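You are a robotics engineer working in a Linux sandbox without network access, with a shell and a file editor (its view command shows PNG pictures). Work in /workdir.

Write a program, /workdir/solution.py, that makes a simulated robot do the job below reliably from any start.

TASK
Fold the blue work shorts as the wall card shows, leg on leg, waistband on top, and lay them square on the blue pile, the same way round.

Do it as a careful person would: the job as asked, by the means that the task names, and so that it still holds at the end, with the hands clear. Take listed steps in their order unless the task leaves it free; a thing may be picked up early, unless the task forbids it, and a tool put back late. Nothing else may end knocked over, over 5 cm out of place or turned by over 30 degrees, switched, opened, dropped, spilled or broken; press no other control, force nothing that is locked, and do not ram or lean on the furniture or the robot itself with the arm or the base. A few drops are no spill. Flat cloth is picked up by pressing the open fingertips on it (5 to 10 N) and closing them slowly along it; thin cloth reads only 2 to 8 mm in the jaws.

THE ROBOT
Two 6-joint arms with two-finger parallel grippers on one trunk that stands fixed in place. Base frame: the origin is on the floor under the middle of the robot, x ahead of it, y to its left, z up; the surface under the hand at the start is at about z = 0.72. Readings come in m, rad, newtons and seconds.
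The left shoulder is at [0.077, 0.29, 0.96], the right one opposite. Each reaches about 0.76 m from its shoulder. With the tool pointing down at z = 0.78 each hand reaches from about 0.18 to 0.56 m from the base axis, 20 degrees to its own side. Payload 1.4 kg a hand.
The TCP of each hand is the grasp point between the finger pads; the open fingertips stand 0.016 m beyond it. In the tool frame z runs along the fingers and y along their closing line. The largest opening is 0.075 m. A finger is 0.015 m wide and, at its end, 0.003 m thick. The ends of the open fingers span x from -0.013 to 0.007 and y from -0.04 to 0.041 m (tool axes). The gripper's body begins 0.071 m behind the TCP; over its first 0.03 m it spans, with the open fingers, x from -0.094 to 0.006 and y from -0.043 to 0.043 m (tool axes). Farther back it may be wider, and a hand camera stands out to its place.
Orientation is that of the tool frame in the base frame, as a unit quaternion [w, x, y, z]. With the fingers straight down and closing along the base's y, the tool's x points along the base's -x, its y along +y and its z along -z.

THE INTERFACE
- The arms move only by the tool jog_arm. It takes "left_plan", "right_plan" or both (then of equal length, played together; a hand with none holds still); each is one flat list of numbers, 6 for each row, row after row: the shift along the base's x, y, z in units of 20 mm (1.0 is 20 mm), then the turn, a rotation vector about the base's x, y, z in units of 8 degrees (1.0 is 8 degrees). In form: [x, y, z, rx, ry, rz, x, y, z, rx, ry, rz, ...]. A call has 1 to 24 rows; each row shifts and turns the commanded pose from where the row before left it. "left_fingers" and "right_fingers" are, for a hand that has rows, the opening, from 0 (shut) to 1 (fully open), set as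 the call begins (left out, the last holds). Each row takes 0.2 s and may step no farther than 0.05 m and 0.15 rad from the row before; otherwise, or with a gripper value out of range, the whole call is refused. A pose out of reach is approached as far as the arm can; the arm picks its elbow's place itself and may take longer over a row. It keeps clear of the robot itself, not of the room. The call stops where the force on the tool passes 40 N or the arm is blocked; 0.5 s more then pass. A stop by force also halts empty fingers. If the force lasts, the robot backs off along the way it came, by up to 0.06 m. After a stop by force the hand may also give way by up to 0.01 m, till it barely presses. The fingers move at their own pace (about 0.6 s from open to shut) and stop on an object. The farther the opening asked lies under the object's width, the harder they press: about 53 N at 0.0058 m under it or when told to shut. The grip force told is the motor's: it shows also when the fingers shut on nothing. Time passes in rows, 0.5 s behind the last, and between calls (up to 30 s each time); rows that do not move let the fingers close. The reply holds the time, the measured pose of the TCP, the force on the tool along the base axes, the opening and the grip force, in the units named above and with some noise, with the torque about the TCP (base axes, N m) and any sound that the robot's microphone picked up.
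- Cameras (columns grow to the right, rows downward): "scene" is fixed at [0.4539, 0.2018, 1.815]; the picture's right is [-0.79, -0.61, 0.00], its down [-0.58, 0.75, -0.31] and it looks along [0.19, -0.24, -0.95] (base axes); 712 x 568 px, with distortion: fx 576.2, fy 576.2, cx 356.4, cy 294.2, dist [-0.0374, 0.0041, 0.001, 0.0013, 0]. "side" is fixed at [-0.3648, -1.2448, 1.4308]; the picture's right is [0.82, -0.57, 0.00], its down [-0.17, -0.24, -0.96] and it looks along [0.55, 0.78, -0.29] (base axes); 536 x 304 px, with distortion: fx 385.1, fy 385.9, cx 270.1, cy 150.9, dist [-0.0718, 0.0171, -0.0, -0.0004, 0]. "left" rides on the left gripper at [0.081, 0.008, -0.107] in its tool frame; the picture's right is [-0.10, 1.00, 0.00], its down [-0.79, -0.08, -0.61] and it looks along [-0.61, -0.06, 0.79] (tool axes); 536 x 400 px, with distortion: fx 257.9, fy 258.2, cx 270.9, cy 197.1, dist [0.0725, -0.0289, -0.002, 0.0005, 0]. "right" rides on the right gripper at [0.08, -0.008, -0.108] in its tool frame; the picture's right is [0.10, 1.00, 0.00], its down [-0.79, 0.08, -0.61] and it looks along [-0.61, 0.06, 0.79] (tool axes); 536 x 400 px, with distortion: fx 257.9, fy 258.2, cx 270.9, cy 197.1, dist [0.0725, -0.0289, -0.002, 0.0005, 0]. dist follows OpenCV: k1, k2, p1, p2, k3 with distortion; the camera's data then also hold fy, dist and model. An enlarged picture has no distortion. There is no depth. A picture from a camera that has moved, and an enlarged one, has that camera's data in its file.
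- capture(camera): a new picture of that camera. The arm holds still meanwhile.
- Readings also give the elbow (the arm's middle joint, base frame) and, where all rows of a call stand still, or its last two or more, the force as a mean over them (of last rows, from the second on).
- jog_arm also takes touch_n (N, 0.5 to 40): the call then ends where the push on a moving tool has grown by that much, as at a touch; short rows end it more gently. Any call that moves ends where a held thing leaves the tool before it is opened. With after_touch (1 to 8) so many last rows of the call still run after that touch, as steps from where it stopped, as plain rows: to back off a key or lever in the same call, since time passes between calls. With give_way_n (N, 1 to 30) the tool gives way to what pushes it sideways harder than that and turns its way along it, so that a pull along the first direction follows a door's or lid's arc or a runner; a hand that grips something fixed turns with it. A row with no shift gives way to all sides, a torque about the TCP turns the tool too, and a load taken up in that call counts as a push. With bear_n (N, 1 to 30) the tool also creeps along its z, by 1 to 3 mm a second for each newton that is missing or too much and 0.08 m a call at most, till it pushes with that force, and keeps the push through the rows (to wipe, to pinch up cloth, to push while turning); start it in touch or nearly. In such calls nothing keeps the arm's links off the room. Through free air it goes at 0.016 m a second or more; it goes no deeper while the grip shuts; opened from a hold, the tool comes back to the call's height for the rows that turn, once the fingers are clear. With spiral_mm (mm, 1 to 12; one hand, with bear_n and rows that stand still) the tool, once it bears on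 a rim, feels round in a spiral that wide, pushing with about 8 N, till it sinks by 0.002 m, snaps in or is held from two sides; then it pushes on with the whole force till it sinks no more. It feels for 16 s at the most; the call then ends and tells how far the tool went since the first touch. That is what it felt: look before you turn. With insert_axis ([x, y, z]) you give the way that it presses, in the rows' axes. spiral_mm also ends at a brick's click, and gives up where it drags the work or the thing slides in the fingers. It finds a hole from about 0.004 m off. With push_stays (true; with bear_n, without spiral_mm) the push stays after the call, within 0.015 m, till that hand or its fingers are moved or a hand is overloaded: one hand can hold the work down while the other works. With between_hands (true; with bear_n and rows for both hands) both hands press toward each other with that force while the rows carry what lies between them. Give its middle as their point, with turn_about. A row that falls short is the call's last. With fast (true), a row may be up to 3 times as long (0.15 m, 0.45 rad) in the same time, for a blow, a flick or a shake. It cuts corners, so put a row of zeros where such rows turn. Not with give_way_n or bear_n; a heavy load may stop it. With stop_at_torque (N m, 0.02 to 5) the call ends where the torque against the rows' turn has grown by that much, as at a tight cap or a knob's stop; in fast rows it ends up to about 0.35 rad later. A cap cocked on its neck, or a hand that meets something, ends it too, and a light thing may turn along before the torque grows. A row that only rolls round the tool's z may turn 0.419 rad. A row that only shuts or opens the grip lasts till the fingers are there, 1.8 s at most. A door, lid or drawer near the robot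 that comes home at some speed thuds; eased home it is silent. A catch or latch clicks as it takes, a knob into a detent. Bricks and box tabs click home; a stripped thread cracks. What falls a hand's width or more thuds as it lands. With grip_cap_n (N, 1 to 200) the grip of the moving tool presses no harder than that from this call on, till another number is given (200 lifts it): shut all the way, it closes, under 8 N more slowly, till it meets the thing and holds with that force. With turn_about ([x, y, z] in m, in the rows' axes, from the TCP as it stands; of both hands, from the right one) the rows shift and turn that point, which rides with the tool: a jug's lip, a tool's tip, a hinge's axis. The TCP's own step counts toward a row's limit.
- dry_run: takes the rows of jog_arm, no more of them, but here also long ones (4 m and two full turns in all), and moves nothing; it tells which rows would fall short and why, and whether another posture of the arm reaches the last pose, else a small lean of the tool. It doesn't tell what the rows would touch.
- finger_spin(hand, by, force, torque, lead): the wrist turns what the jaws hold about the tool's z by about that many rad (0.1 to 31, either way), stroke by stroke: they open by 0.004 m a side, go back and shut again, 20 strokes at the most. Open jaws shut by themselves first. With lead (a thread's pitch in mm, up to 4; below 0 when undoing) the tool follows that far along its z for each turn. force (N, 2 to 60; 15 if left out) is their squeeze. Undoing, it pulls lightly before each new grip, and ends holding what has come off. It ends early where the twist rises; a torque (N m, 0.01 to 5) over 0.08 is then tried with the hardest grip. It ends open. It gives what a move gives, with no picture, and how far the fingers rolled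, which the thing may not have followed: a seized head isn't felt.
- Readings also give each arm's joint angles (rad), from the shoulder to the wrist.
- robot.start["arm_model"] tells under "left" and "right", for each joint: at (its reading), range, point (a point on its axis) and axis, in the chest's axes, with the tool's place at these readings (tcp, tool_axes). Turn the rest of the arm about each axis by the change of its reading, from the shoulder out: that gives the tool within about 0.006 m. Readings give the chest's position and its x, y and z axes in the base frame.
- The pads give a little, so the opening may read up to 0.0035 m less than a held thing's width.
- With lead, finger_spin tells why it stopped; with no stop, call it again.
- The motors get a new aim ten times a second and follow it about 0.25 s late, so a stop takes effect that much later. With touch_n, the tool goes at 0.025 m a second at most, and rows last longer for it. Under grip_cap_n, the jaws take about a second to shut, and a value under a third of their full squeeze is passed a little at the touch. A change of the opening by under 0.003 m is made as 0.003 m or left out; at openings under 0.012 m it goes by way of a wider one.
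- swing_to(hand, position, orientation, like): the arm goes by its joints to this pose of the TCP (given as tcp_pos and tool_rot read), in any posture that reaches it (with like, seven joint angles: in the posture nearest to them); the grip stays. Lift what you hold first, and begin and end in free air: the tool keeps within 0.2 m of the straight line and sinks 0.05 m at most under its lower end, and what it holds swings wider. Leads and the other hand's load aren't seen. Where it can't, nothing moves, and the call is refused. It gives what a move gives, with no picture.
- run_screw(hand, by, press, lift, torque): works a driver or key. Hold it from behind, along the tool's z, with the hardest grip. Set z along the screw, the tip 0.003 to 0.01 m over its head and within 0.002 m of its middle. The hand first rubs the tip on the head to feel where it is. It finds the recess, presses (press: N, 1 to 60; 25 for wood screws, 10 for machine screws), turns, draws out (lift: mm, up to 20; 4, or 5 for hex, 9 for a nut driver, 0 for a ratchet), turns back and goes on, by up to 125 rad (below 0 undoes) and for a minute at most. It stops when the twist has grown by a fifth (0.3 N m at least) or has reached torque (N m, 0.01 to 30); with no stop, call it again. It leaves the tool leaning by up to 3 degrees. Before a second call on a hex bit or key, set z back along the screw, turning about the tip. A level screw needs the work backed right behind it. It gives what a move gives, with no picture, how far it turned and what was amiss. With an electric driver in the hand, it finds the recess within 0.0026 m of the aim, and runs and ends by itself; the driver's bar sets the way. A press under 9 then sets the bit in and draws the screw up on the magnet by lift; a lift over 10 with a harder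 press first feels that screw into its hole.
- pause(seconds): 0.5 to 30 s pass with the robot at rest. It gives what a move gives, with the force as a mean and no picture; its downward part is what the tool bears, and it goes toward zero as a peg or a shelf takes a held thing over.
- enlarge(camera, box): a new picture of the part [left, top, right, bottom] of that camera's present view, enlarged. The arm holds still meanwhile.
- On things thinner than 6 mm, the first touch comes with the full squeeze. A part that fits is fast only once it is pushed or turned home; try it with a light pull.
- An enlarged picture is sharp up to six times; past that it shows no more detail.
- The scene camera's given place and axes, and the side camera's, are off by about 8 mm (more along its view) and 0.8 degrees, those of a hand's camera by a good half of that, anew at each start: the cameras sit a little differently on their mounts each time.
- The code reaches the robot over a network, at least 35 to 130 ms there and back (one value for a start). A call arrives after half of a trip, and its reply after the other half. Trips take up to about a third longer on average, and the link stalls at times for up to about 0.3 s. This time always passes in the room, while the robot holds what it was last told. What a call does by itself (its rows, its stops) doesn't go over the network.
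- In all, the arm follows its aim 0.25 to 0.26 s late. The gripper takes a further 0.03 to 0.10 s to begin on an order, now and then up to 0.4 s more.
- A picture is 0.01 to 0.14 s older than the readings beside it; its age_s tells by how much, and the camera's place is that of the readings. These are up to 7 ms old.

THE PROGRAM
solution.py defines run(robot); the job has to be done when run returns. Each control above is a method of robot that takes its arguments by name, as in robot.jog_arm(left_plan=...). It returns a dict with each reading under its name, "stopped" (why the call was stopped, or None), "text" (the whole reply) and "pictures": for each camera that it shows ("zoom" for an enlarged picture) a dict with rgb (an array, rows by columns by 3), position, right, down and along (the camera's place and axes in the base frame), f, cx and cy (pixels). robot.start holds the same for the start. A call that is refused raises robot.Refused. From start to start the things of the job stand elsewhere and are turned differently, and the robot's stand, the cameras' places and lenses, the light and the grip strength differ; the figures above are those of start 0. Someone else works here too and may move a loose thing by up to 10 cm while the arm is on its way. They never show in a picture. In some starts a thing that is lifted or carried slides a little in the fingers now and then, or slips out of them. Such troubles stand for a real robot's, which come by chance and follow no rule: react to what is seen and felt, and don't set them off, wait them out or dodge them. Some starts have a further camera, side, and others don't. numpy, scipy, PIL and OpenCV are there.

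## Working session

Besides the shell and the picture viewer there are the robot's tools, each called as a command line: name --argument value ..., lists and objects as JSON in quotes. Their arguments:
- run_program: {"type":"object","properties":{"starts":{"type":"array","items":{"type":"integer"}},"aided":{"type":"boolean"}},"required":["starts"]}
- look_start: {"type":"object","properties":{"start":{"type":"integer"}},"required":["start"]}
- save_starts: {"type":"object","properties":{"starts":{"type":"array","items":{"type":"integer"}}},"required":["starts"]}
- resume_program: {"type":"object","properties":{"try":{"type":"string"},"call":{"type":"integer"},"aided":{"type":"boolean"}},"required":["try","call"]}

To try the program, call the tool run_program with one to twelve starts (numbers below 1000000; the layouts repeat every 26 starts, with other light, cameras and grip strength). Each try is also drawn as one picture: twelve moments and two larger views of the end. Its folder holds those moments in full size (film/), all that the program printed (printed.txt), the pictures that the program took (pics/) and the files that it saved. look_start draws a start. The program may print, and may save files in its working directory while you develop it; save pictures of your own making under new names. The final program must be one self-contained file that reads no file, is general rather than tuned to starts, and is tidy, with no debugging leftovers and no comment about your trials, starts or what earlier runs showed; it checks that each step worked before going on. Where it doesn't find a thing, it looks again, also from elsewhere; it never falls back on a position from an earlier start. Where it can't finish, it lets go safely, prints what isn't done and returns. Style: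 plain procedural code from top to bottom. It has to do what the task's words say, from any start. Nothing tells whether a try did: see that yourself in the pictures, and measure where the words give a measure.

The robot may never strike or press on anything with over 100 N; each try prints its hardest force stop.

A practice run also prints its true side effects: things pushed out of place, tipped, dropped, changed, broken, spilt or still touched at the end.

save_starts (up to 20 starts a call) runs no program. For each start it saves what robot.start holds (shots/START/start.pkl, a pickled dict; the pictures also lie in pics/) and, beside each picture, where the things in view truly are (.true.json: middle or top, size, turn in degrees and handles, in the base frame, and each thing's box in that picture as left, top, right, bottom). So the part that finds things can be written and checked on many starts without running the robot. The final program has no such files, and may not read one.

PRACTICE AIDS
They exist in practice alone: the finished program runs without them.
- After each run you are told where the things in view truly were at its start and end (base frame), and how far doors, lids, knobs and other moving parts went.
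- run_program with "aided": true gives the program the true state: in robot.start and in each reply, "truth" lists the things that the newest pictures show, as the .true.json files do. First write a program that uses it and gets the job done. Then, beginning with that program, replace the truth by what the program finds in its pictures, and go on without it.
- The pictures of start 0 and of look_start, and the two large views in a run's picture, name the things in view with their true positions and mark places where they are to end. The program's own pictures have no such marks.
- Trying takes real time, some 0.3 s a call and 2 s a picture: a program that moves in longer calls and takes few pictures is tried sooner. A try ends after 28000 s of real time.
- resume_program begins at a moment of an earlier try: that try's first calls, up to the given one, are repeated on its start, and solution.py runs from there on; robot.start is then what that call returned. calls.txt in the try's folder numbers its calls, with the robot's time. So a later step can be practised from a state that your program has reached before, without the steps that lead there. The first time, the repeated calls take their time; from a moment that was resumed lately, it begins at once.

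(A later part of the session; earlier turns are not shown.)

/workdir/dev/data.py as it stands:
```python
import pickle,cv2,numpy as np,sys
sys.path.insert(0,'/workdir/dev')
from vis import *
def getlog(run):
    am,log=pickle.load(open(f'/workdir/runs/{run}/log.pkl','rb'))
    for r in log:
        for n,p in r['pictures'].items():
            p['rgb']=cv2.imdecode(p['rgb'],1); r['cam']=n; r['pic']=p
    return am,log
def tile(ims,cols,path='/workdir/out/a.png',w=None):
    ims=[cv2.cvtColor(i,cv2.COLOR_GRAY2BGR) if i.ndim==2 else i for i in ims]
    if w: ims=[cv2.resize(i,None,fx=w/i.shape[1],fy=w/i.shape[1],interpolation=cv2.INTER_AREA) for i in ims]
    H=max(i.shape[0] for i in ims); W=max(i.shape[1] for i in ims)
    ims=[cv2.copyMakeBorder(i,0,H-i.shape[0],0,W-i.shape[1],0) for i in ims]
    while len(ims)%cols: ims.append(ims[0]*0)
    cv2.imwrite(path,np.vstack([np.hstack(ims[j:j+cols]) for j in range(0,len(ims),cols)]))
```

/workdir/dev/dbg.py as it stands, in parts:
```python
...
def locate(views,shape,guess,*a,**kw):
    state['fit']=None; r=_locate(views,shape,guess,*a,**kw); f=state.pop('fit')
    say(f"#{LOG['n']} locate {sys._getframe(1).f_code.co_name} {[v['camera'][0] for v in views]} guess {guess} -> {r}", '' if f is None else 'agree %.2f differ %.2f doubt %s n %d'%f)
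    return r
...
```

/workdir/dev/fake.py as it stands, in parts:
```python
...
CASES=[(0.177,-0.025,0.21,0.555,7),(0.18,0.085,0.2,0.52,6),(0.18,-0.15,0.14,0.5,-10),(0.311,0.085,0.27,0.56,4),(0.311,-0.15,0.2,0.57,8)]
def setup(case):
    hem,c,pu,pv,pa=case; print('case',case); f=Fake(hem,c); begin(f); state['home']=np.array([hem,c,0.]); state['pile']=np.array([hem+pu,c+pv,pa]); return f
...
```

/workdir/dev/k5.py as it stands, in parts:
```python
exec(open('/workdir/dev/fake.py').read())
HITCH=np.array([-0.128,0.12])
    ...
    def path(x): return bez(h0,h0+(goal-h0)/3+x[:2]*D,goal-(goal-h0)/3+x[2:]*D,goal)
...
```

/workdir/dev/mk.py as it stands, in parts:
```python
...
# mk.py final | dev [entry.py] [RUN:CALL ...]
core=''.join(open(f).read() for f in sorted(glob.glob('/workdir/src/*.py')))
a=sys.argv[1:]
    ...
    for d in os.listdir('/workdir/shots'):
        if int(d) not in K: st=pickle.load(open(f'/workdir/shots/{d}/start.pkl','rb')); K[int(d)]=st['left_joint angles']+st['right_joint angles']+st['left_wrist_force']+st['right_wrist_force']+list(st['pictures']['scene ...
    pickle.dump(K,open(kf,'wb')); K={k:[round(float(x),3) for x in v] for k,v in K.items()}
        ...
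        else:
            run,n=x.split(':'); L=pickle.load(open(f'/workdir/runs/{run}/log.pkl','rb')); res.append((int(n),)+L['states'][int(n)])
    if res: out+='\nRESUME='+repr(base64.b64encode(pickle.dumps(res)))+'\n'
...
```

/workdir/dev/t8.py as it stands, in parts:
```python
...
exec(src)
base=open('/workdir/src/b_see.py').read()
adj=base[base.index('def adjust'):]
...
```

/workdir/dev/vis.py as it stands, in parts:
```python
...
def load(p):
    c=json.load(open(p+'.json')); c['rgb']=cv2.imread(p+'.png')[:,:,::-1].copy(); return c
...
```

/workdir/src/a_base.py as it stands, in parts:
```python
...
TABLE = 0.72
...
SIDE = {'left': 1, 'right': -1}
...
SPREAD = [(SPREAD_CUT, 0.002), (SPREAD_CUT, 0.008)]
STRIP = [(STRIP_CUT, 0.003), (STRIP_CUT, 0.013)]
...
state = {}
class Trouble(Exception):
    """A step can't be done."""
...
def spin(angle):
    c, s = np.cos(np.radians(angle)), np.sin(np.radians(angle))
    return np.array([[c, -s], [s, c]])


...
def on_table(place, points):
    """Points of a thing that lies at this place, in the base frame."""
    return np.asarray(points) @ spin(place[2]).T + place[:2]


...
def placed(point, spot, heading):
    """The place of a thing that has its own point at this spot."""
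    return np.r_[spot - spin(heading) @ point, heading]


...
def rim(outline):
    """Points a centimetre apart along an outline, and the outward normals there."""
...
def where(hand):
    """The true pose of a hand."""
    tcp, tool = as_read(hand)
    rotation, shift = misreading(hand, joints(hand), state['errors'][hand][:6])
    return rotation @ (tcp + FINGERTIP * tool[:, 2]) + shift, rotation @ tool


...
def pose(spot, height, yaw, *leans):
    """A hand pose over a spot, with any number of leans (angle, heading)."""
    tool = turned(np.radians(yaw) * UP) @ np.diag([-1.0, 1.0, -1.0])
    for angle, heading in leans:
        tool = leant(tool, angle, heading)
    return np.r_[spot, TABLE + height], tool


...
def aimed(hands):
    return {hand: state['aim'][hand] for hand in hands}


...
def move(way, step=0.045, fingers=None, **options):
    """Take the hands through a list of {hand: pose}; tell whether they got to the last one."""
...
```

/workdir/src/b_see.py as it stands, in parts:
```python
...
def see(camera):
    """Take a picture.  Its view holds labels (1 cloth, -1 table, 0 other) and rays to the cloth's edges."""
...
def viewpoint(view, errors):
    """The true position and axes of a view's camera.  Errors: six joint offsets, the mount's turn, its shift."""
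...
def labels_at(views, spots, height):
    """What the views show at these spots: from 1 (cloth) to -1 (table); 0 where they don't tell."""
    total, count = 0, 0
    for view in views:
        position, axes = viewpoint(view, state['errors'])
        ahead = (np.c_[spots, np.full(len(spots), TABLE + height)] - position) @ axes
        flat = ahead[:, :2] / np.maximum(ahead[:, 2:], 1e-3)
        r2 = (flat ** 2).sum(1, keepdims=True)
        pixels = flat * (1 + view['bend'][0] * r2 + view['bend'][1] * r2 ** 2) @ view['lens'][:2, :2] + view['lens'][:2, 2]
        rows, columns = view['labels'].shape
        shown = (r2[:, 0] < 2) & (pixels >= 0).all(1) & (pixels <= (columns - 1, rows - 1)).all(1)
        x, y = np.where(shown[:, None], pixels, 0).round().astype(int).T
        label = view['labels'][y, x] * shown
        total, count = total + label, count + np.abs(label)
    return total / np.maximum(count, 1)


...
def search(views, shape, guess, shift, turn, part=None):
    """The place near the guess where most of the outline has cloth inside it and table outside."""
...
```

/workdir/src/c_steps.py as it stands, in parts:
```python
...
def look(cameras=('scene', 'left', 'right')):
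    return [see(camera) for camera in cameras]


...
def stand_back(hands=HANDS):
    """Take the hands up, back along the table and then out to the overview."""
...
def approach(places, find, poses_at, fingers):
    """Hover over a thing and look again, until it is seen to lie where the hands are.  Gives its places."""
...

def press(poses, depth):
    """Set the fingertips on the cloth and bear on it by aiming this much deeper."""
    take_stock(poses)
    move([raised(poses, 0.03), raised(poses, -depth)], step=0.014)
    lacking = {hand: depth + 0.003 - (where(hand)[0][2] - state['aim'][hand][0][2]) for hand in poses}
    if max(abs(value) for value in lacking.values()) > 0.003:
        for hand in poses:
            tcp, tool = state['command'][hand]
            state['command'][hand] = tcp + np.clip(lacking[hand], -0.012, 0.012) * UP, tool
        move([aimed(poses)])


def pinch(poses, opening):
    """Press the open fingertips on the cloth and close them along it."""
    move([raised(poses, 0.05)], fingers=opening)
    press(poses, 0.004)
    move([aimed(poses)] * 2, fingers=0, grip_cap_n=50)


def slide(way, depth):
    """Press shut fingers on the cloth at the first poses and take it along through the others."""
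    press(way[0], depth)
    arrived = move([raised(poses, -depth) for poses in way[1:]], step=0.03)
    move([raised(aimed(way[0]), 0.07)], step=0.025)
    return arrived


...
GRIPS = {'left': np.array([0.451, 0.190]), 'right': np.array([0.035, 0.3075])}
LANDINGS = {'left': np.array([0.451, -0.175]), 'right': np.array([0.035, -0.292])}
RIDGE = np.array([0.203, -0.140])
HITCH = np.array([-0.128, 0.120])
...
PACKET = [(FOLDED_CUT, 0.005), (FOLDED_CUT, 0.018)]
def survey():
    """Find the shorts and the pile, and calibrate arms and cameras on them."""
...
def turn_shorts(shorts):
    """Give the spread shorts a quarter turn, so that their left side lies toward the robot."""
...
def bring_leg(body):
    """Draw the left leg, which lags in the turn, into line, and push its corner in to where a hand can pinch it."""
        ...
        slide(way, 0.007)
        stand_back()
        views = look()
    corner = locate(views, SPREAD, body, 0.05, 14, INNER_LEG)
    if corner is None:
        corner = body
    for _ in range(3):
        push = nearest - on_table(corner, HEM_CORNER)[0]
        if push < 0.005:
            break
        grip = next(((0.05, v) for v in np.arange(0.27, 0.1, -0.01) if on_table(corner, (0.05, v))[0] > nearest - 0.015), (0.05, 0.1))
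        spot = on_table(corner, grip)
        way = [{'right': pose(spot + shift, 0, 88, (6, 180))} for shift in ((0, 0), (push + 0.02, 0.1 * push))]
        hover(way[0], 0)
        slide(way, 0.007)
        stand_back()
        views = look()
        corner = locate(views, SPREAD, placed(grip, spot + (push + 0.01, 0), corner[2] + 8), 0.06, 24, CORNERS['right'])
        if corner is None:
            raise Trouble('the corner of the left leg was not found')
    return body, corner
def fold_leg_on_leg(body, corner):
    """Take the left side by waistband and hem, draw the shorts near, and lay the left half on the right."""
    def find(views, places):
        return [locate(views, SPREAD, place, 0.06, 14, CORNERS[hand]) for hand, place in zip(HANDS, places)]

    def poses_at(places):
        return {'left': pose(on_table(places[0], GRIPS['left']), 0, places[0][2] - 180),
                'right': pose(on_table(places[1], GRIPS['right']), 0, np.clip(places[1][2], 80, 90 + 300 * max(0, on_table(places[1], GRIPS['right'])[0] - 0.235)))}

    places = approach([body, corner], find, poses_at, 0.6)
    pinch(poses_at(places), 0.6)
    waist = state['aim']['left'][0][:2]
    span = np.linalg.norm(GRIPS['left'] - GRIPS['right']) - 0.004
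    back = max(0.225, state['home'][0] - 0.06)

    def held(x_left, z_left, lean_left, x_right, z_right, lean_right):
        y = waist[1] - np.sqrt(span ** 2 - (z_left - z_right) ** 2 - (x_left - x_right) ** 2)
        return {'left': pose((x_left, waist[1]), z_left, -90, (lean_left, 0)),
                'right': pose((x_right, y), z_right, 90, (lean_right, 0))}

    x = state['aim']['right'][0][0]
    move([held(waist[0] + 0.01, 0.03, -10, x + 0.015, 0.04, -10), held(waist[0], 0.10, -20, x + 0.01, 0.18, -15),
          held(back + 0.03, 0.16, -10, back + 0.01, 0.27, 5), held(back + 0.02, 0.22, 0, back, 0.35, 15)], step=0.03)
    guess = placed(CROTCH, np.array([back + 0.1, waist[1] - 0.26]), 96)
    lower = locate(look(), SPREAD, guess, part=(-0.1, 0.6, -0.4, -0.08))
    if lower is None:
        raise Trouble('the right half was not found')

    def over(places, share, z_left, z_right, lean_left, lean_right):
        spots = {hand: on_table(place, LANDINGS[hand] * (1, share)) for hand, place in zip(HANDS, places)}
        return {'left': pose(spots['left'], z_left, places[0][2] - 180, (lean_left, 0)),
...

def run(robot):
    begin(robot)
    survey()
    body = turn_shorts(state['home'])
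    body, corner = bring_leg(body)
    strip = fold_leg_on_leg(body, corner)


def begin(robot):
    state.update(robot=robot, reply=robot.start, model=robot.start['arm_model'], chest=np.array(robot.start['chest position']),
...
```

View /workdir/out/a.png

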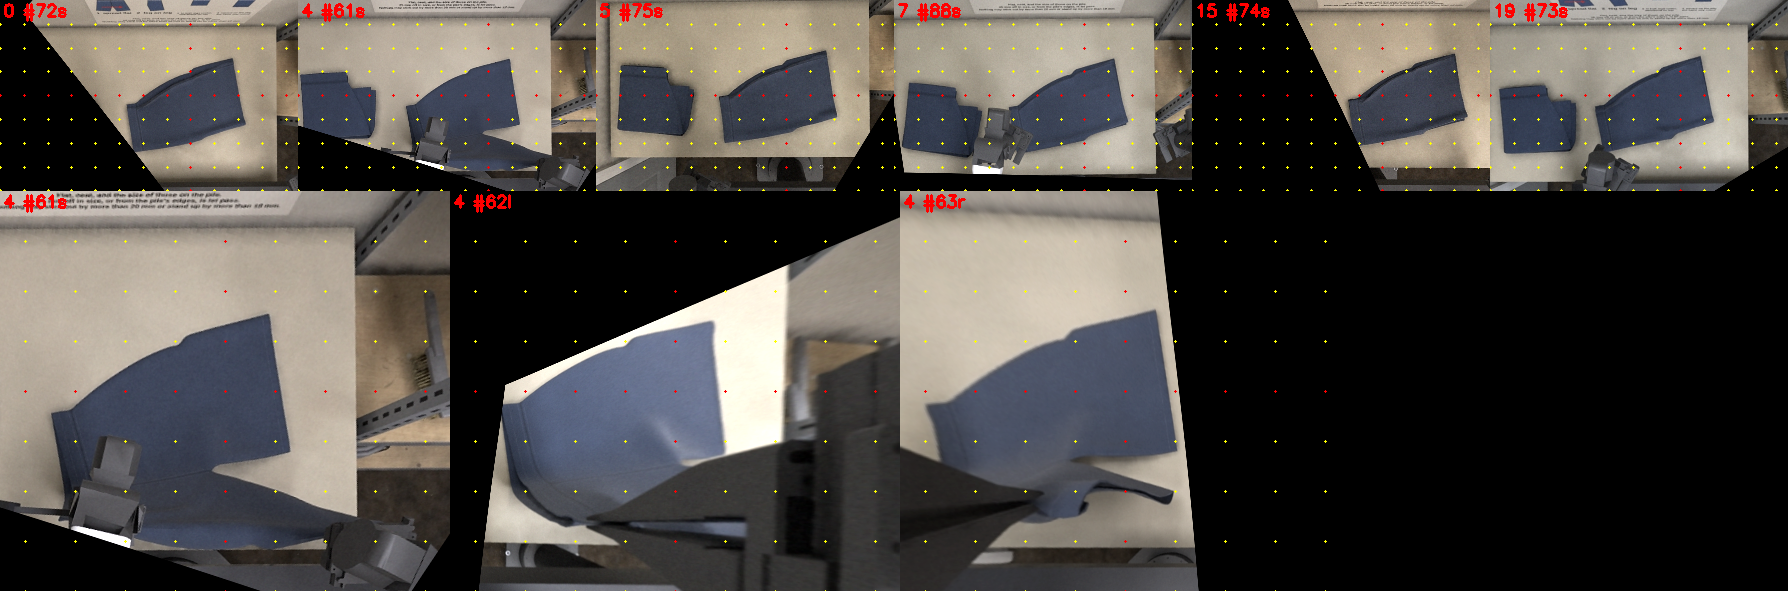

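```bash
cd /workdir && grep "locate\|TRUTH" runs/024_start4/log.txt | tail -3; cat > dev/off.py <<'E'
"offline replay of the views of a run"
import sys,glob,pickle; sys.path.insert(0,'/workdir/dev')
exec(''.join(open(f).read() for f in sorted(glob.glob('/workdir/src/*.py'))))
np.set_printoptions(precision=3,suppress=True,linewidth=200)
class Rep:
    def capture(s,camera): return {'pictures':{camera:s.p}}
def views_of(run,ns):
    global LOG
    LOG=pickle.load(open(f'/workdir/runs/{run}/log.pkl','rb')); out=[]; r=Rep()
    for p in LOG['pics']:
        if p['n'] in ns:
            state.update(LOG['states'][p['n']][0],robot=r,reply=p['reply']); r.p=dict(p['pic'],rgb=cv2.imdecode(p['pic']['rgb'],1)); v=see(p['cam']); v['rgb']=r.p['rgb']; v['n']=p['n']; out.append(v)
    return out
def paint(v,shapes=()):
    im=cv2.convertScaleAbs(v['rgb'][:,:,::-1],alpha=190/np.percentile(v['rgb'],90)).astype(float)
    im[v['labels']>0]=im[v['labels']>0]*0.7+[70,0,0]; im[v['labels']<0]=im[v['labels']<0]*0.7+[0,60,0]; im=np.ascontiguousarray(im.astype(np.uint8))
    pos,ax=viewpoint(v,state['errors'])
    for shape,place in shapes:
        if place is None: continue
        for o,h in shape:
            P=on_table(place,rim(o)[0]); a=(np.c_[P,np.full(len(P),TABLE+h)]-pos)@ax; a=a[(a[:,2]>0.02)&(np.hypot(a[:,0],a[:,1])<1.4*a[:,2])]
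            if len(a):
                for x,y in cv2.projectPoints(a,np.zeros(3),np.zeros(3),v['lens'],v['bend'])[0][:,0]: cv2.circle(im,(int(x),int(y)),1,(0,0,255),-1)
    cv2.putText(im,'#%d'%v['n'],(3,16),0,0.55,(0,0,255),2); return im
def sheet(ims,cols,w=600):
    ims=[cv2.resize(i,(w,int(w*0.78)),interpolation=cv2.INTER_AREA) for i in ims]; ims+=[ims[0]*0]*(-len(ims)%cols)
    cv2.imwrite('/workdir/out/a.png',np.vstack([np.hstack(ims[k:k+cols]) for k in range(0,len(ims),cols)]))
E
python3 - <<'E'
exec(open('/workdir/dev/off.py').read())
V=views_of('024_start4',[61,62,63]); g=np.array([0.34,-0.22,96.])
p=search(V,SPREAD,g,0.12,16,(-0.1,0.6,-0.4,-0.08)); print(p,locate(V,SPREAD,g,part=(-0.1,0.6,-0.4,-0.08)),state['fit'])
sheet([paint(v,[(SPREAD,p)]) for v in V],3)
E
```

```text
#56 locate find ['s', 'l', 'r'] guess [  0.586  -0.049 109.9  ] -> [  0.582  -0.041 109.594] agree 1.00 differ 0.00 doubt [0.039 0.041 0.421] n 87
#63 TRUTH fold_leg_on_leg [[0.224, -0.131, 1.054], [0.668, -0.085, 0.725], [0.466, 0.356, 0.728], [0.24, 0.327, 0.944]] top 1.067 centre [0.357 0.103] open 0.68
#63 locate fold_leg_on_leg ['s', 'l', 'r'] guess [ 0.345 -0.146 96.   ] -> None agree 0.80 differ 0.18 doubt [0.049 0.074 0.2  ] n 363
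[  0.357  -0.144 100.   ] None (np.float64(0.8045977011494253), np.float64(0.1724137931034483), array([0.049, 0.075, 0.201]), 365)
```

View /workdir/out/a.png

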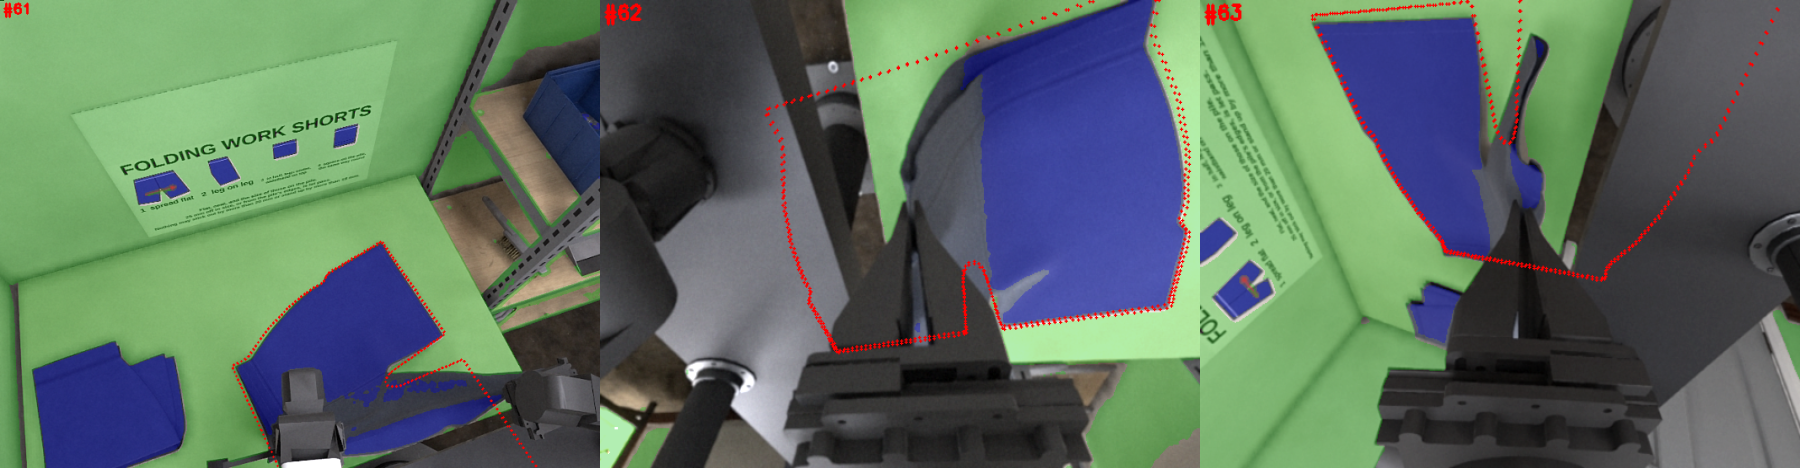

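```bash
cd /workdir && python3 - <<'E'
import re
p='src/b_see.py'; s=open(p).read()
s=s.replace("label = view['labels'][y, x] * shown\n","label = view['labels'][y, x] * shown * (2 if view['joints'] is None else 1)\n")
open(p,'w').write(s)
p='src/c_steps.py'; s=open(p).read()
s=s.replace("[0.451, -0.175]","[0.451, -0.192]").replace("[0.035, -0.292]","[0.035, -0.314]")
s=s.replace("held(back + 0.03, 0.16, -10, back + 0.01, 0.27, 5), held(back + 0.02, 0.22, 0, back, 0.35, 15)","held(back + 0.06, 0.16, -10, back + 0.01, 0.27, 5), held(back + 0.05, 0.22, 0, back, 0.35, 15)")
s=s.replace("""        if push < 0.005:
            break
""","""        if push < 0.01:
            break
        push = max(push, 0.03)
""").replace("(push + 0.02, 0.1 * push)","(push + 0.025, 0.1 * push)")
s=s.replace("def run(robot):",'''def turn_strip(strip):
    """Turn the folded shorts back, so that their hems lie toward the robot again."""
    pile = state['pile']
    goal = np.array([np.clip(state['home'][0] + 0.18, 0.43, 0.46), min(0.06, pile[1] - 0.35)])
    grips = {'left': ((0.34, -0.08), -55), 'right': ((0.07, -0.18), 0)}

    def poses_at(places, s=0):
        start, heading = on_table(places[0], RIDGE), places[0][2] + (-24 - places[0][2]) * s
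        spot = start + (goal - start) * s
        if s > 0:               # keep the waistband's corner off the pile
            spot[1] = min(spot[1], pile[1] - 0.485 + 0.003 * max(0, 50 - heading))
        place = placed(RIDGE, spot, heading)
        return {hand: pose(on_table(place, grip), 0, heading + yaw) for hand, (grip, yaw) in grips.items()}

    for _ in range(3):
        places = approach([strip], find_strip, poses_at, 0)
        slide([poses_at(places, s) for s in np.linspace(0, 1, 15)], 0.006)
        stand_back()
        strip = locate(look(), STRIP, placed(RIDGE, goal, -12), 0.1, 40)
        if strip is None:
            raise Trouble('the folded shorts were lost from sight in the turn')
        if strip[2] < 0:
            return strip
    raise Trouble('the folded shorts do not turn')


def find_strip(views, places):
    return [locate(views, STRIP, places[0])]


def on_ridge(middle, heading, height, lean):
    """Both hands on the line of the second fold, their fingers closing across it."""
    return {hand: pose(middle + spin(heading) @ (0, 0.105 * SIDE[hand]), height, heading + 90, (tilt, heading + 90), (lean, heading))
            for hand, tilt in (('left', -5), ('right', 20))}


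def fold_in_half(strip):
    """Lift the shorts by the line of the fold and lay them down with the legs under the waistband."""
    def poses_at(places):
        return on_ridge(on_table(places[0], RIDGE), places[0][2], 0, 0)

    places = approach([strip], find_strip, poses_at, 1)
    pinch(poses_at(places), 1, 0.008)
    middle, heading = on_table(places[0], RIDGE), places[0][2]
    end = np.array([0.35, min(0.15, state['pile'][1] - 0.33)])

    def along(s, height, lean):
        return on_ridge(end + spin(-20) @ (s, 0), -20, height, lean)

    move([on_ridge(middle + (0.01, 0), heading, 0.10, 8), on_ridge(middle + (0.04, 0), -15, 0.21, 30),
          along(0.24, 0.32, 52), along(0.31, 0.32, 60)], step=0.035)
    look()
    move([along(0.32, 0.29, 60), along(0.26, 0.255, 55), along(0.235, 0.21, 50), along(0.15, 0.16, 40),
          along(0.07, 0.09, 35), along(0, 0.04, 30)], step=0.025)
    move([aimed(['right'])], fingers=0.6)
    move([{'right': along(-0.03, 0.06, 20)['right']}, {'right': along(-0.03, 0.14, 5)['right']},
          {'right': pose((0.3, -0.15), 0.28, 70, (20, 60))}])
    packet = placed(HITCH, where('left')[0][:2], -20)
    locate(look(), PACKET, packet, 0.05, 16)
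    return packet


def run(robot):''')
s=s.replace("    strip = fold_leg_on_leg(body, corner)\n","    strip = fold_leg_on_leg(body, corner)\n    strip = turn_strip(strip)\n    packet = fold_in_half(strip)\n")
open(p,'w').write(s)
p='src/b_see.py'; s=open(p).read()
s=s.replace("def pinch(poses, opening):","def pinch(poses, opening, depth):").replace("    press(poses, 0.004)\n","    press(poses, depth)\n")
open(p,'w').write(s)
p='src/c_steps.py'; s=open(p).read()
s=s.replace("pinch(poses_at(places), 0.6)","pinch(poses_at(places), 0.6, 0.004)")
open(p,'w').write(s)
E
cat > dev/k1.py <<'E'
exec(open('/workdir/dev/fake.py').read())
for case in CASES:
    f=setup(case)
    search=lambda *a,**k: state['home']; locate=lambda v,sh,g,*a,**k: g; adjust=lambda v,t,s: ([p for _,p in t],[])
    survey(); b=turn_shorts(state['home']); b,c=bring_leg(b); s=fold_leg_on_leg(b,c); s=turn_strip(s); p=fold_in_half(s)
E
python3 dev/k1.py
```

```text
case (0.177, -0.025, 0.21, 0.555, 7)Traceback (most recent call last):
  File "/workdir/dev/k1.py", line 5, in <module>
    survey(); b=turn_shorts(state['home']); b,c=bring_leg(b); s=fold_leg_on_leg(b,c); s=turn_strip(s); p=fold_in_half(s)
                                                                ~~~~~~~~~~~~~~~^^^^^
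  File "<string>", line 599, in fold_leg_on_leg
TypeError: pinch() takes 2 positional arguments but 3 were given
```

```bash
cd /workdir && wc -l src/* && grep -n "^def pinch" src/* && sed -i 's/^def pinch(poses, opening):/def pinch(poses, opening, depth):/; s/^    press(poses, 0.004)$/    press(poses, depth)/' src/c_steps.py && python3 dev/k1.py
```

```text
  230 src/a_base.py
  184 src/b_see.py
  303 src/c_steps.py
  717 total
src/c_steps.py:56:def pinch(poses, opening):
case (0.177, -0.025, 0.21, 0.555, 7)
    slide:480 turn_strip:657 n=4 {'arms': (0.019, 3)}
    slide:481 turn_strip:657 n=3 {'arms': (0.013, 2)}
    stand_back:432 turn_strip:658 n=17 {'arms': (0.0, 1)}
case (0.18, 0.085, 0.2, 0.52, 6)
    slide:480 turn_strip:657 n=4 {'arms': (0.019, 3)}
    slide:481 turn_strip:657 n=3 {'arms': (0.013, 2)}
    stand_back:432 turn_strip:658 n=17 {'arms': (0.0, 1)}
case (0.18, -0.15, 0.14, 0.5, -10)
    slide:480 turn_strip:657 n=4 {'arms': (0.025, 3)}
    slide:481 turn_strip:657 n=3 {'arms': (0.013, 2)}
    stand_back:432 turn_strip:658 n=17 {'arms': (0.002, 1)}
case (0.311, 0.085, 0.27, 0.56, 4)
    slide:480 turn_strip:657 n=24 {'arms': (0.054, 23)}
    slide:480 turn_strip:657 n=4 {'arms': (0.009, 3)}
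    slide:481 turn_strip:657 n=3 {'arms': (0.001, 2)}
    stand_back:432 turn_strip:658 n=17 {'arms': (-0.012, 1)}
case (0.311, -0.15, 0.2, 0.57, 8)
    slide:480 turn_strip:657 n=4 {'arms': (0.011, 3)}
    slide:481 turn_strip:657 n=3 {'arms': (0.002, 2)}
    stand_back:432 turn_strip:658 n=17 {'arms': (-0.005, 1)}
```

```bash
cd /workdir && python3 - <<'E'
p='src/c_steps.py'; s=open(p).read()
s=s.replace("grips = {'left': ((0.34, -0.08), -55), 'right': ((0.07, -0.18), 0)}","grips = {'left': ((0.35, -0.05), -55), 'right': ((0.07, -0.23), 10)}")
s=s.replace("(-24 - places[0][2])","(-20 - places[0][2])")
s=s.replace("return {hand: pose(on_table(place, grip), 0, heading + yaw) for hand, (grip, yaw) in grips.items()}","return {hand: pose(on_table(place, grip), 0, heading + yaw, (12 * s, -90 * SIDE[hand])) for hand, (grip, yaw) in grips.items()}")
open(p,'w').write(s)
E
python3 dev/k1.py
```

```text
case (0.177, -0.025, 0.21, 0.555, 7)
    slide:480 turn_strip:657 n=4 {'r.plat': (0.01, 3)}
    slide:481 turn_strip:657 n=3 {'r.plat': (0.009, 0)}
case (0.18, 0.085, 0.2, 0.52, 6)
    slide:480 turn_strip:657 n=4 {'r.plat': (0.01, 3)}
    slide:481 turn_strip:657 n=3 {'r.plat': (0.009, 0)}
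case (0.18, -0.15, 0.14, 0.5, -10)
    slide:480 turn_strip:657 n=4 {'r.plat': (0.01, 3)}
    slide:481 turn_strip:657 n=3 {'r.plat': (0.009, 0)}
case (0.311, 0.085, 0.27, 0.56, 4)
case (0.311, -0.15, 0.2, 0.57, 8)
```

```bash
cd /workdir && python3 - <<'E'
p='src/c_steps.py'; s=open(p).read()
s=s.replace("grips = {'left': ((0.35, -0.05), -55), 'right': ((0.07, -0.23), 10)}","grips = {'left': ((0.35, -0.05), -50), 'right': ((0.07, -0.23), 38)}")
s=s.replace("pose(on_table(place, grip), 0, heading + yaw, (12 * s, -90 * SIDE[hand])) for hand, (grip, yaw) in grips.items()}","pose(on_table(place, grip), 0, 0.8 * heading + yaw, (12 * s, -90 * SIDE[hand]))\n                for hand, (grip, yaw) in grips.items()}")
open(p,'w').write(s)
E
python3 dev/k1.py; python3 dev/mk.py dev
```

```text
case (0.177, -0.025, 0.21, 0.555, 7)
    slide:480 turn_strip:658 n=19 {'r.plat': (0.014, 18)}
    slide:481 turn_strip:658 n=3 {'r.plat': (0.014, 0)}
case (0.18, 0.085, 0.2, 0.52, 6)
    hover:438 approach:445 n=14 {'r.shelf': (0.019, 7)}
    slide:480 turn_strip:658 n=22 {'r.plat': (0.015, 21)}
    slide:481 turn_strip:658 n=3 {'r.plat': (0.014, 0)}
case (0.18, -0.15, 0.14, 0.5, -10)
    slide:480 turn_strip:658 n=22 {'r.plat': (0.014, 21)}
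    slide:481 turn_strip:658 n=3 {'r.plat': (0.014, 0)}
case (0.311, 0.085, 0.27, 0.56, 4)
case (0.311, -0.15, 0.2, 0.57, 8)
```

run_program --starts '[0,4,5,7,15,19]' --aided true

```text
start 0: the program ran to its end; ended at 152 s after 117 calls; force stops 0; side effects: none; picture: runs/025_start0/film.png
truly, at the start (base frame, m): blue work shorts middle [0.415, -0.03, 0.723], its own corners (two of the hem, then the upper outer ends) [[0.185, 0.293, 0.727], [0.169, -0.341, 0.727], [0.651, -0.234, 0.727], [0.661, 0.158, 0.731]], the middle of its top edge [0.657, -0.036, 0.722], 100% lying open
truly, at the end (base frame, m): blue work shorts middle [0.475, 0.06, 0.726], its own corners (two of the hem, then the upper outer ends) [[0.212, -0.05, 0.733], [0.207, -0.044, 0.722], [0.699, -0.039, 0.724], [0.696, -0.042, 0.736]], the middle of its top edge [0.732, 0.146, 0.734], 48% lying open; 22 mm equal elbow middle [0.574, -0.542, 1.048], turned -161.0 degrees; 22 mm equal elbow middle [0.525, -0.605, 1.048], turned -12.0 degrees
shorts err [-1.309 -1.213  0.285] pile err in frame [-1.657  1.702 -0.422]
Traceback (most recent call last):
  File "solution.py", line 790, in run
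    else: _run(robot)
          ~~~~^^^^^^^
  File "solution.py", line 711, in run
    packet = fold_in_half(strip)
  File "solution.py", line 683, in fold_in_half
    places = approach([strip], find_strip, poses_at, 1)
  File "solution.py", line 455, in approach
    raise Trouble('the shorts do not lie still')
<run_path>.Trouble: the shorts do not lie still

start 4: the program ran to its end; ended at 86 s after 60 calls; force stops 0; side effects: none; picture: runs/025_start4/film.png
truly, at the start (base frame, m): blue work shorts middle [0.503, 0.071, 0.723], its own corners (two of the hem, then the upper outer ends) [[0.268, 0.39, 0.727], [0.262, -0.244, 0.726], [0.743, -0.13, 0.727], [0.746, 0.263, 0.731]], the middle of its top edge [0.745, 0.069, 0.722], 100% lying open; folded blue work shorts middle [0.471, 0.628, 0.744], turned -86.0 degrees; folded blue work shorts middle [0.452, 0.627, 0.728], turned -89.0 degrees
truly, at the end (base frame, m): blue work shorts middle [0.502, 0.096, 0.724], its own corners (two of the hem, then the upper outer ends) [[0.289, -0.16, 0.722], [0.79, -0.151, 0.723], [0.688, 0.332, 0.726], [0.293, 0.328, 0.73]], the middle of its top edge [0.489, 0.333, 0.722], 94% lying open; 22 mm equal elbow middle [0.575, -0.505, 1.048], turned -12.0 degrees; parts bin middle [0.62, -0.47, 1.093], turned -90.0 degrees
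truly, parts that move: door lever turns from 0 (shut) to 40 (open) degrees: -0 at the start, -0 to -0 on the way, -0 at the end
shorts err [0.315 2.643 0.221] pile err in frame [-4.191  1.409 -0.367]
Traceback (most recent call last):
  File "solution.py", line 790, in run
    else: _run(robot)
          ~~~~^^^^^^^
  File "solution.py", line 709, in run
    strip = fold_leg_on_leg(body, corner)
  File "solution.py", line 598, in fold_leg_on_leg
    places = approach([body, corner], find, poses_at, 0.6)
  File "solution.py", line 451, in approach
    raise Trouble('the shorts are not to be seen as they should lie')
<run_path>.Trouble: the shorts are not to be seen as they should lie

start 5: the program ran to its end; ended at 148 s after 110 calls; force stops 0; side effects: work shorts is still touched; picture: runs/025_start5/film.png
truly, at the start (base frame, m): blue work shorts middle [0.548, 0.026, 0.723], its own corners (two of the hem, then the upper outer ends) [[0.315, 0.346, 0.727], [0.306, -0.288, 0.727], [0.787, -0.176, 0.727], [0.792, 0.217, 0.731]], the middle of its top edge [0.79, 0.022, 0.722], 100% lying open
truly, at the end (base frame, m): blue work shorts middle [0.432, 0.115, 0.732], its own corners (two of the hem, then the upper outer ends) [[0.397, -0.048, 0.721], [0.421, -0.057, 0.721], [0.578, 0.017, 0.725], [0.554, -0.002, 0.731]], the middle of its top edge [0.63, 0.178, 0.746], 32% lying open; folded blue work shorts middle [0.485, 0.569, 0.744], turned -93.0 degrees; folded blue work shorts middle [0.464, 0.572, 0.728], turned -96.0 degrees
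truly, parts that move: door lever turns from 0 (shut) to 40 (open) degrees: -0 at the start, -0 to -0 on the way, -0 at the end
shorts err [-4.168 -2.536  0.33 ] pile err in frame [-0.879  4.324 -0.277]

start 7: the program ran to its end; ended at 143 s after 103 calls; force stops 0; side effects: work shorts is still touched; picture: runs/025_start7/film.png
truly, at the start (base frame, m): blue work shorts middle [0.461, 0.01, 0.723], its own corners (two of the hem, then the upper outer ends) [[0.231, 0.332, 0.726], [0.216, -0.302, 0.726], [0.698, -0.194, 0.727], [0.706, 0.199, 0.731]], the middle of its top edge [0.703, 0.004, 0.722], 100% lying open
truly, at the end (base frame, m): blue work shorts middle [0.444, 0.123, 0.732], its own corners (two of the hem, then the upper outer ends) [[0.415, -0.045, 0.721], [0.457, -0.055, 0.727], [0.588, 0.023, 0.723], [0.579, 0.025, 0.743]], the middle of its top edge [0.635, 0.204, 0.741], 31% lying open; folded blue work shorts middle [0.422, 0.562, 0.744], turned -96.0 degrees; folded blue work shorts middle [0.403, 0.57, 0.728], turned -99.0 degrees
truly, parts that move: door lever turns from 0 (shut) to 40 (open) degrees: -0 at the start, -0 to -0 on the way, -0 at the end
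shorts err [-2.732  1.633 -0.287] pile err in frame [-1.056  2.248  0.017]

start 15: the program ran to its end; ended at 148 s after 105 calls; force stops 0; side effects: work shorts is still touched; picture: runs/025_start15/film.png
truly, at the start (base frame, m): blue work shorts middle [0.507, -0.14, 0.723], its own corners (two of the hem, then the upper outer ends) [[0.258, 0.168, 0.726], [0.28, -0.465, 0.726], [0.755, -0.33, 0.727], [0.741, 0.062, 0.731]], the middle of its top edge [0.749, -0.132, 0.722], 100% lying open; folded blue work shorts middle [0.392, 0.414, 0.744], turned -89.0 degrees; folded blue work shorts middle [0.372, 0.411, 0.728], turned -92.0 degrees
truly, at the end (base frame, m): blue work shorts middle [0.439, 0.054, 0.731], its own corners (two of the hem, then the upper outer ends) [[0.416, -0.123, 0.721], [0.458, -0.116, 0.726], [0.586, -0.036, 0.724], [0.572, -0.055, 0.732]], the middle of its top edge [0.629, 0.131, 0.745], 32% lying open; folded blue work shorts middle [0.392, 0.414, 0.744], turned -89.0 degrees; folded blue work shorts middle [0.372, 0.411, 0.728], turned -92.0 degrees
shorts err [-0.112 -0.267  0.211] pile err in frame [-1.958  3.321  0.461]

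start 19: the program ran to its end; ended at 143 s after 105 calls; force stops 0; side effects: work shorts is still touched; picture: runs/025_start19/film.png
truly, at the start (base frame, m): blue work shorts middle [0.434, 0.077, 0.723], its own corners (two of the hem, then the upper outer ends) [[0.202, 0.398, 0.726], [0.191, -0.236, 0.726], [0.672, -0.126, 0.727], [0.679, 0.267, 0.731]], the middle of its top edge [0.676, 0.073, 0.722], 100% lying open; folded blue work shorts middle [0.406, 0.598, 0.744], turned -85.0 degrees; folded blue work shorts middle [0.387, 0.597, 0.728], turned -87.0 degrees
truly, at the end (base frame, m): blue work shorts middle [0.438, 0.12, 0.733], its own corners (two of the hem, then the upper outer ends) [[0.425, -0.056, 0.721], [0.463, -0.059, 0.724], [0.577, 0.033, 0.722], [0.566, 0.016, 0.738]], the middle of its top edge [0.621, 0.2, 0.742], 31% lying open; folded blue work shorts middle [0.406, 0.598, 0.744], turned -85.0 degrees; folded blue work shorts middle [0.387, 0.597, 0.728], turned -87.0 degrees; parts bin middle [0.57, -0.47, 1.093], turned -90.0 degrees
shorts err [ 2.46  -0.215 -0.013] pile err in frame [-0.247 -0.784  0.257]
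```

```bash
cd /workdir; grep "locate\|TRUTH" runs/025_start0/log.txt | tail -14; echo; grep "locate\|TRUTH" runs/025_start4/log.txt | tail -14; python3 dev/view.py 025 s last3 6 0.1 0.9 -0.45 0.8 0.0042
```

```text
#93 TRUTH approach [[0.211, -0.051, 0.733], [0.206, -0.045, 0.722], [0.698, -0.038, 0.724], [0.695, -0.041, 0.736]] top 0.749 centre [0.473 0.06 ] open 0.48
#93 locate find_strip ['s', 'l', 'r'] guess [  0.277   0.253 -13.026] -> [  0.276   0.253 -12.91 ] agree 0.81 differ 0.13 doubt [0.041 0.05  0.156] n 532
#97 TRUTH approach [[0.211, -0.051, 0.733], [0.206, -0.045, 0.722], [0.698, -0.038, 0.724], [0.695, -0.041, 0.736]] top 0.749 centre [0.473 0.06 ] open 0.48
#97 locate find_strip ['s', 'l', 'r'] guess [  0.276   0.253 -12.91 ] -> None agree 0.55 differ 0.30 doubt [0.069 0.027 0.128] n 337
#101 TRUTH approach [[0.211, -0.051, 0.733], [0.206, -0.045, 0.722], [0.698, -0.038, 0.724], [0.695, -0.041, 0.736]] top 0.749 centre [0.473 0.06 ] open 0.48
#101 locate find_strip ['s', 'l', 'r'] guess [  0.276   0.253 -12.91 ] -> [  0.276   0.254 -12.942] agree 0.76 differ 0.13 doubt [0.041 0.048 0.156] n 533
#105 TRUTH approach [[0.211, -0.051, 0.733], [0.206, -0.045, 0.722], [0.698, -0.038, 0.724], [0.695, -0.041, 0.736]] top 0.749 centre [0.473 0.06 ] open 0.48
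#105 locate find_strip ['s', 'l', 'r'] guess [  0.276   0.254 -12.942] -> None agree 0.55 differ 0.30 doubt [0.067 0.027 0.129] n 369
#109 TRUTH approach [[0.211, -0.051, 0.733], [0.206, -0.045, 0.722], [0.698, -0.038, 0.724], [0.695, -0.041, 0.736]] top 0.749 centre [0.473 0.06 ] open 0.48
#109 locate find_strip ['s', 'l', 'r'] guess [  0.276   0.254 -12.942] -> [  0.277   0.254 -13.048] agree 0.81 differ 0.11 doubt [0.042 0.048 0.149] n 542
#113 TRUTH approach [[0.211, -0.051, 0.733], [0.206, -0.045, 0.722], [0.698, -0.038, 0.724], [0.695, -0.041, 0.736]] top 0.749 centre [0.473 0.06 ] open 0.48
#113 locate find_strip ['s', 'l', 'r'] guess [  0.277   0.254 -13.048] -> None agree 0.55 differ 0.31 doubt [0.06  0.026 0.125] n 345
#117 TRUTH approach [[0.211, -0.051, 0.733], [0.206, -0.045, 0.722], [0.698, -0.038, 0.724], [0.695, -0.041, 0.736]] top 0.749 centre [0.473 0.06 ] open 0.48
#117 locate find_strip ['s', 'l', 'r'] guess [  0.277   0.254 -13.048] -> [  0.276   0.254 -12.97 ] agree 0.80 differ 0.11 doubt [0.042 0.05  0.157] n 543

#29 locate <lambda> ['s', 'l', 'r'] guess [ 0.266  0.075 -0.411] -> [ 0.265  0.075 -0.265] agree 0.95 differ 0.00 doubt [0.028 0.02  0.079] n 656
#36 TRUTH bring_leg [[0.162, 0.022, 0.663], [0.791, -0.146, 0.723], [0.687, 0.335, 0.726], [0.293, 0.336, 0.73]] top 0.76 centre [0.483 0.119] open 0.92
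#36 locate bring_leg ['s', 'l', 'r'] guess [ 0.462 -0.145 87.589] -> [ 0.484 -0.143 89.712] agree 1.00 differ 0.00 doubt [0.072 0.055 0.196] n 183
#36 locate bring_leg ['s', 'l', 'r'] guess [ 0.404 -0.125 64.712] -> [ 0.402 -0.119 63.598] agree 1.00 differ 0.00 doubt [0.065 0.045 0.343] n 171
#44 TRUTH bring_leg [[0.17, -0.128, 0.72], [0.791, -0.146, 0.723], [0.687, 0.335, 0.726], [0.293, 0.336, 0.73]] top 0.74 centre [0.486 0.098] open 1.0
#44 locate bring_leg ['s', 'l', 'r'] guess [ 0.484 -0.143 89.712] -> [ 0.482 -0.141 88.361] agree 1.00 differ 0.00 doubt [0.068 0.058 0.366] n 163
#52 TRUTH bring_leg [[0.29, -0.157, 0.722], [0.791, -0.146, 0.723], [0.687, 0.336, 0.726], [0.292, 0.331, 0.73]] top 0.753 centre [0.502 0.1  ] open 0.94
#52 locate bring_leg ['s', 'l', 'r'] guess [ 0.6   -0.108 96.361] -> [  0.587  -0.046 110.971] agree 1.00 differ 0.00 doubt [0.054 0.057 0.489] n 134
#56 TRUTH approach [[0.29, -0.157, 0.722], [0.791, -0.146, 0.723], [0.687, 0.336, 0.726], [0.292, 0.331, 0.73]] top 0.753 centre [0.502 0.1  ] open 0.94
#56 locate find ['s', 'l', 'r'] guess [ 0.484 -0.143 89.712] -> None agree 0.60 differ 0.28 doubt [0.062 0.061 0.455] n 68
#56 locate find ['s', 'l', 'r'] guess [  0.587  -0.046 110.971] -> [  0.583  -0.039 110.513] agree 1.00 differ 0.00 doubt [0.039 0.04  0.408] n 90
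#60 TRUTH approach [[0.29, -0.157, 0.722], [0.791, -0.146, 0.723], [0.687, 0.336, 0.726], [0.292, 0.331, 0.73]] top 0.753 centre [0.502 0.1  ] open 0.94
#60 locate find ['s', 'l', 'r'] guess [ 0.484 -0.143 89.712] -> None agree 0.88 differ 0.00 doubt [0.321 0.137 1.146] n 44
#60 locate find ['s', 'l', 'r'] guess [  0.587  -0.046 110.971] -> [  0.587  -0.045 111.081] agree 0.96 differ 0.00 doubt [0.054 0.056 0.499] n 130
```

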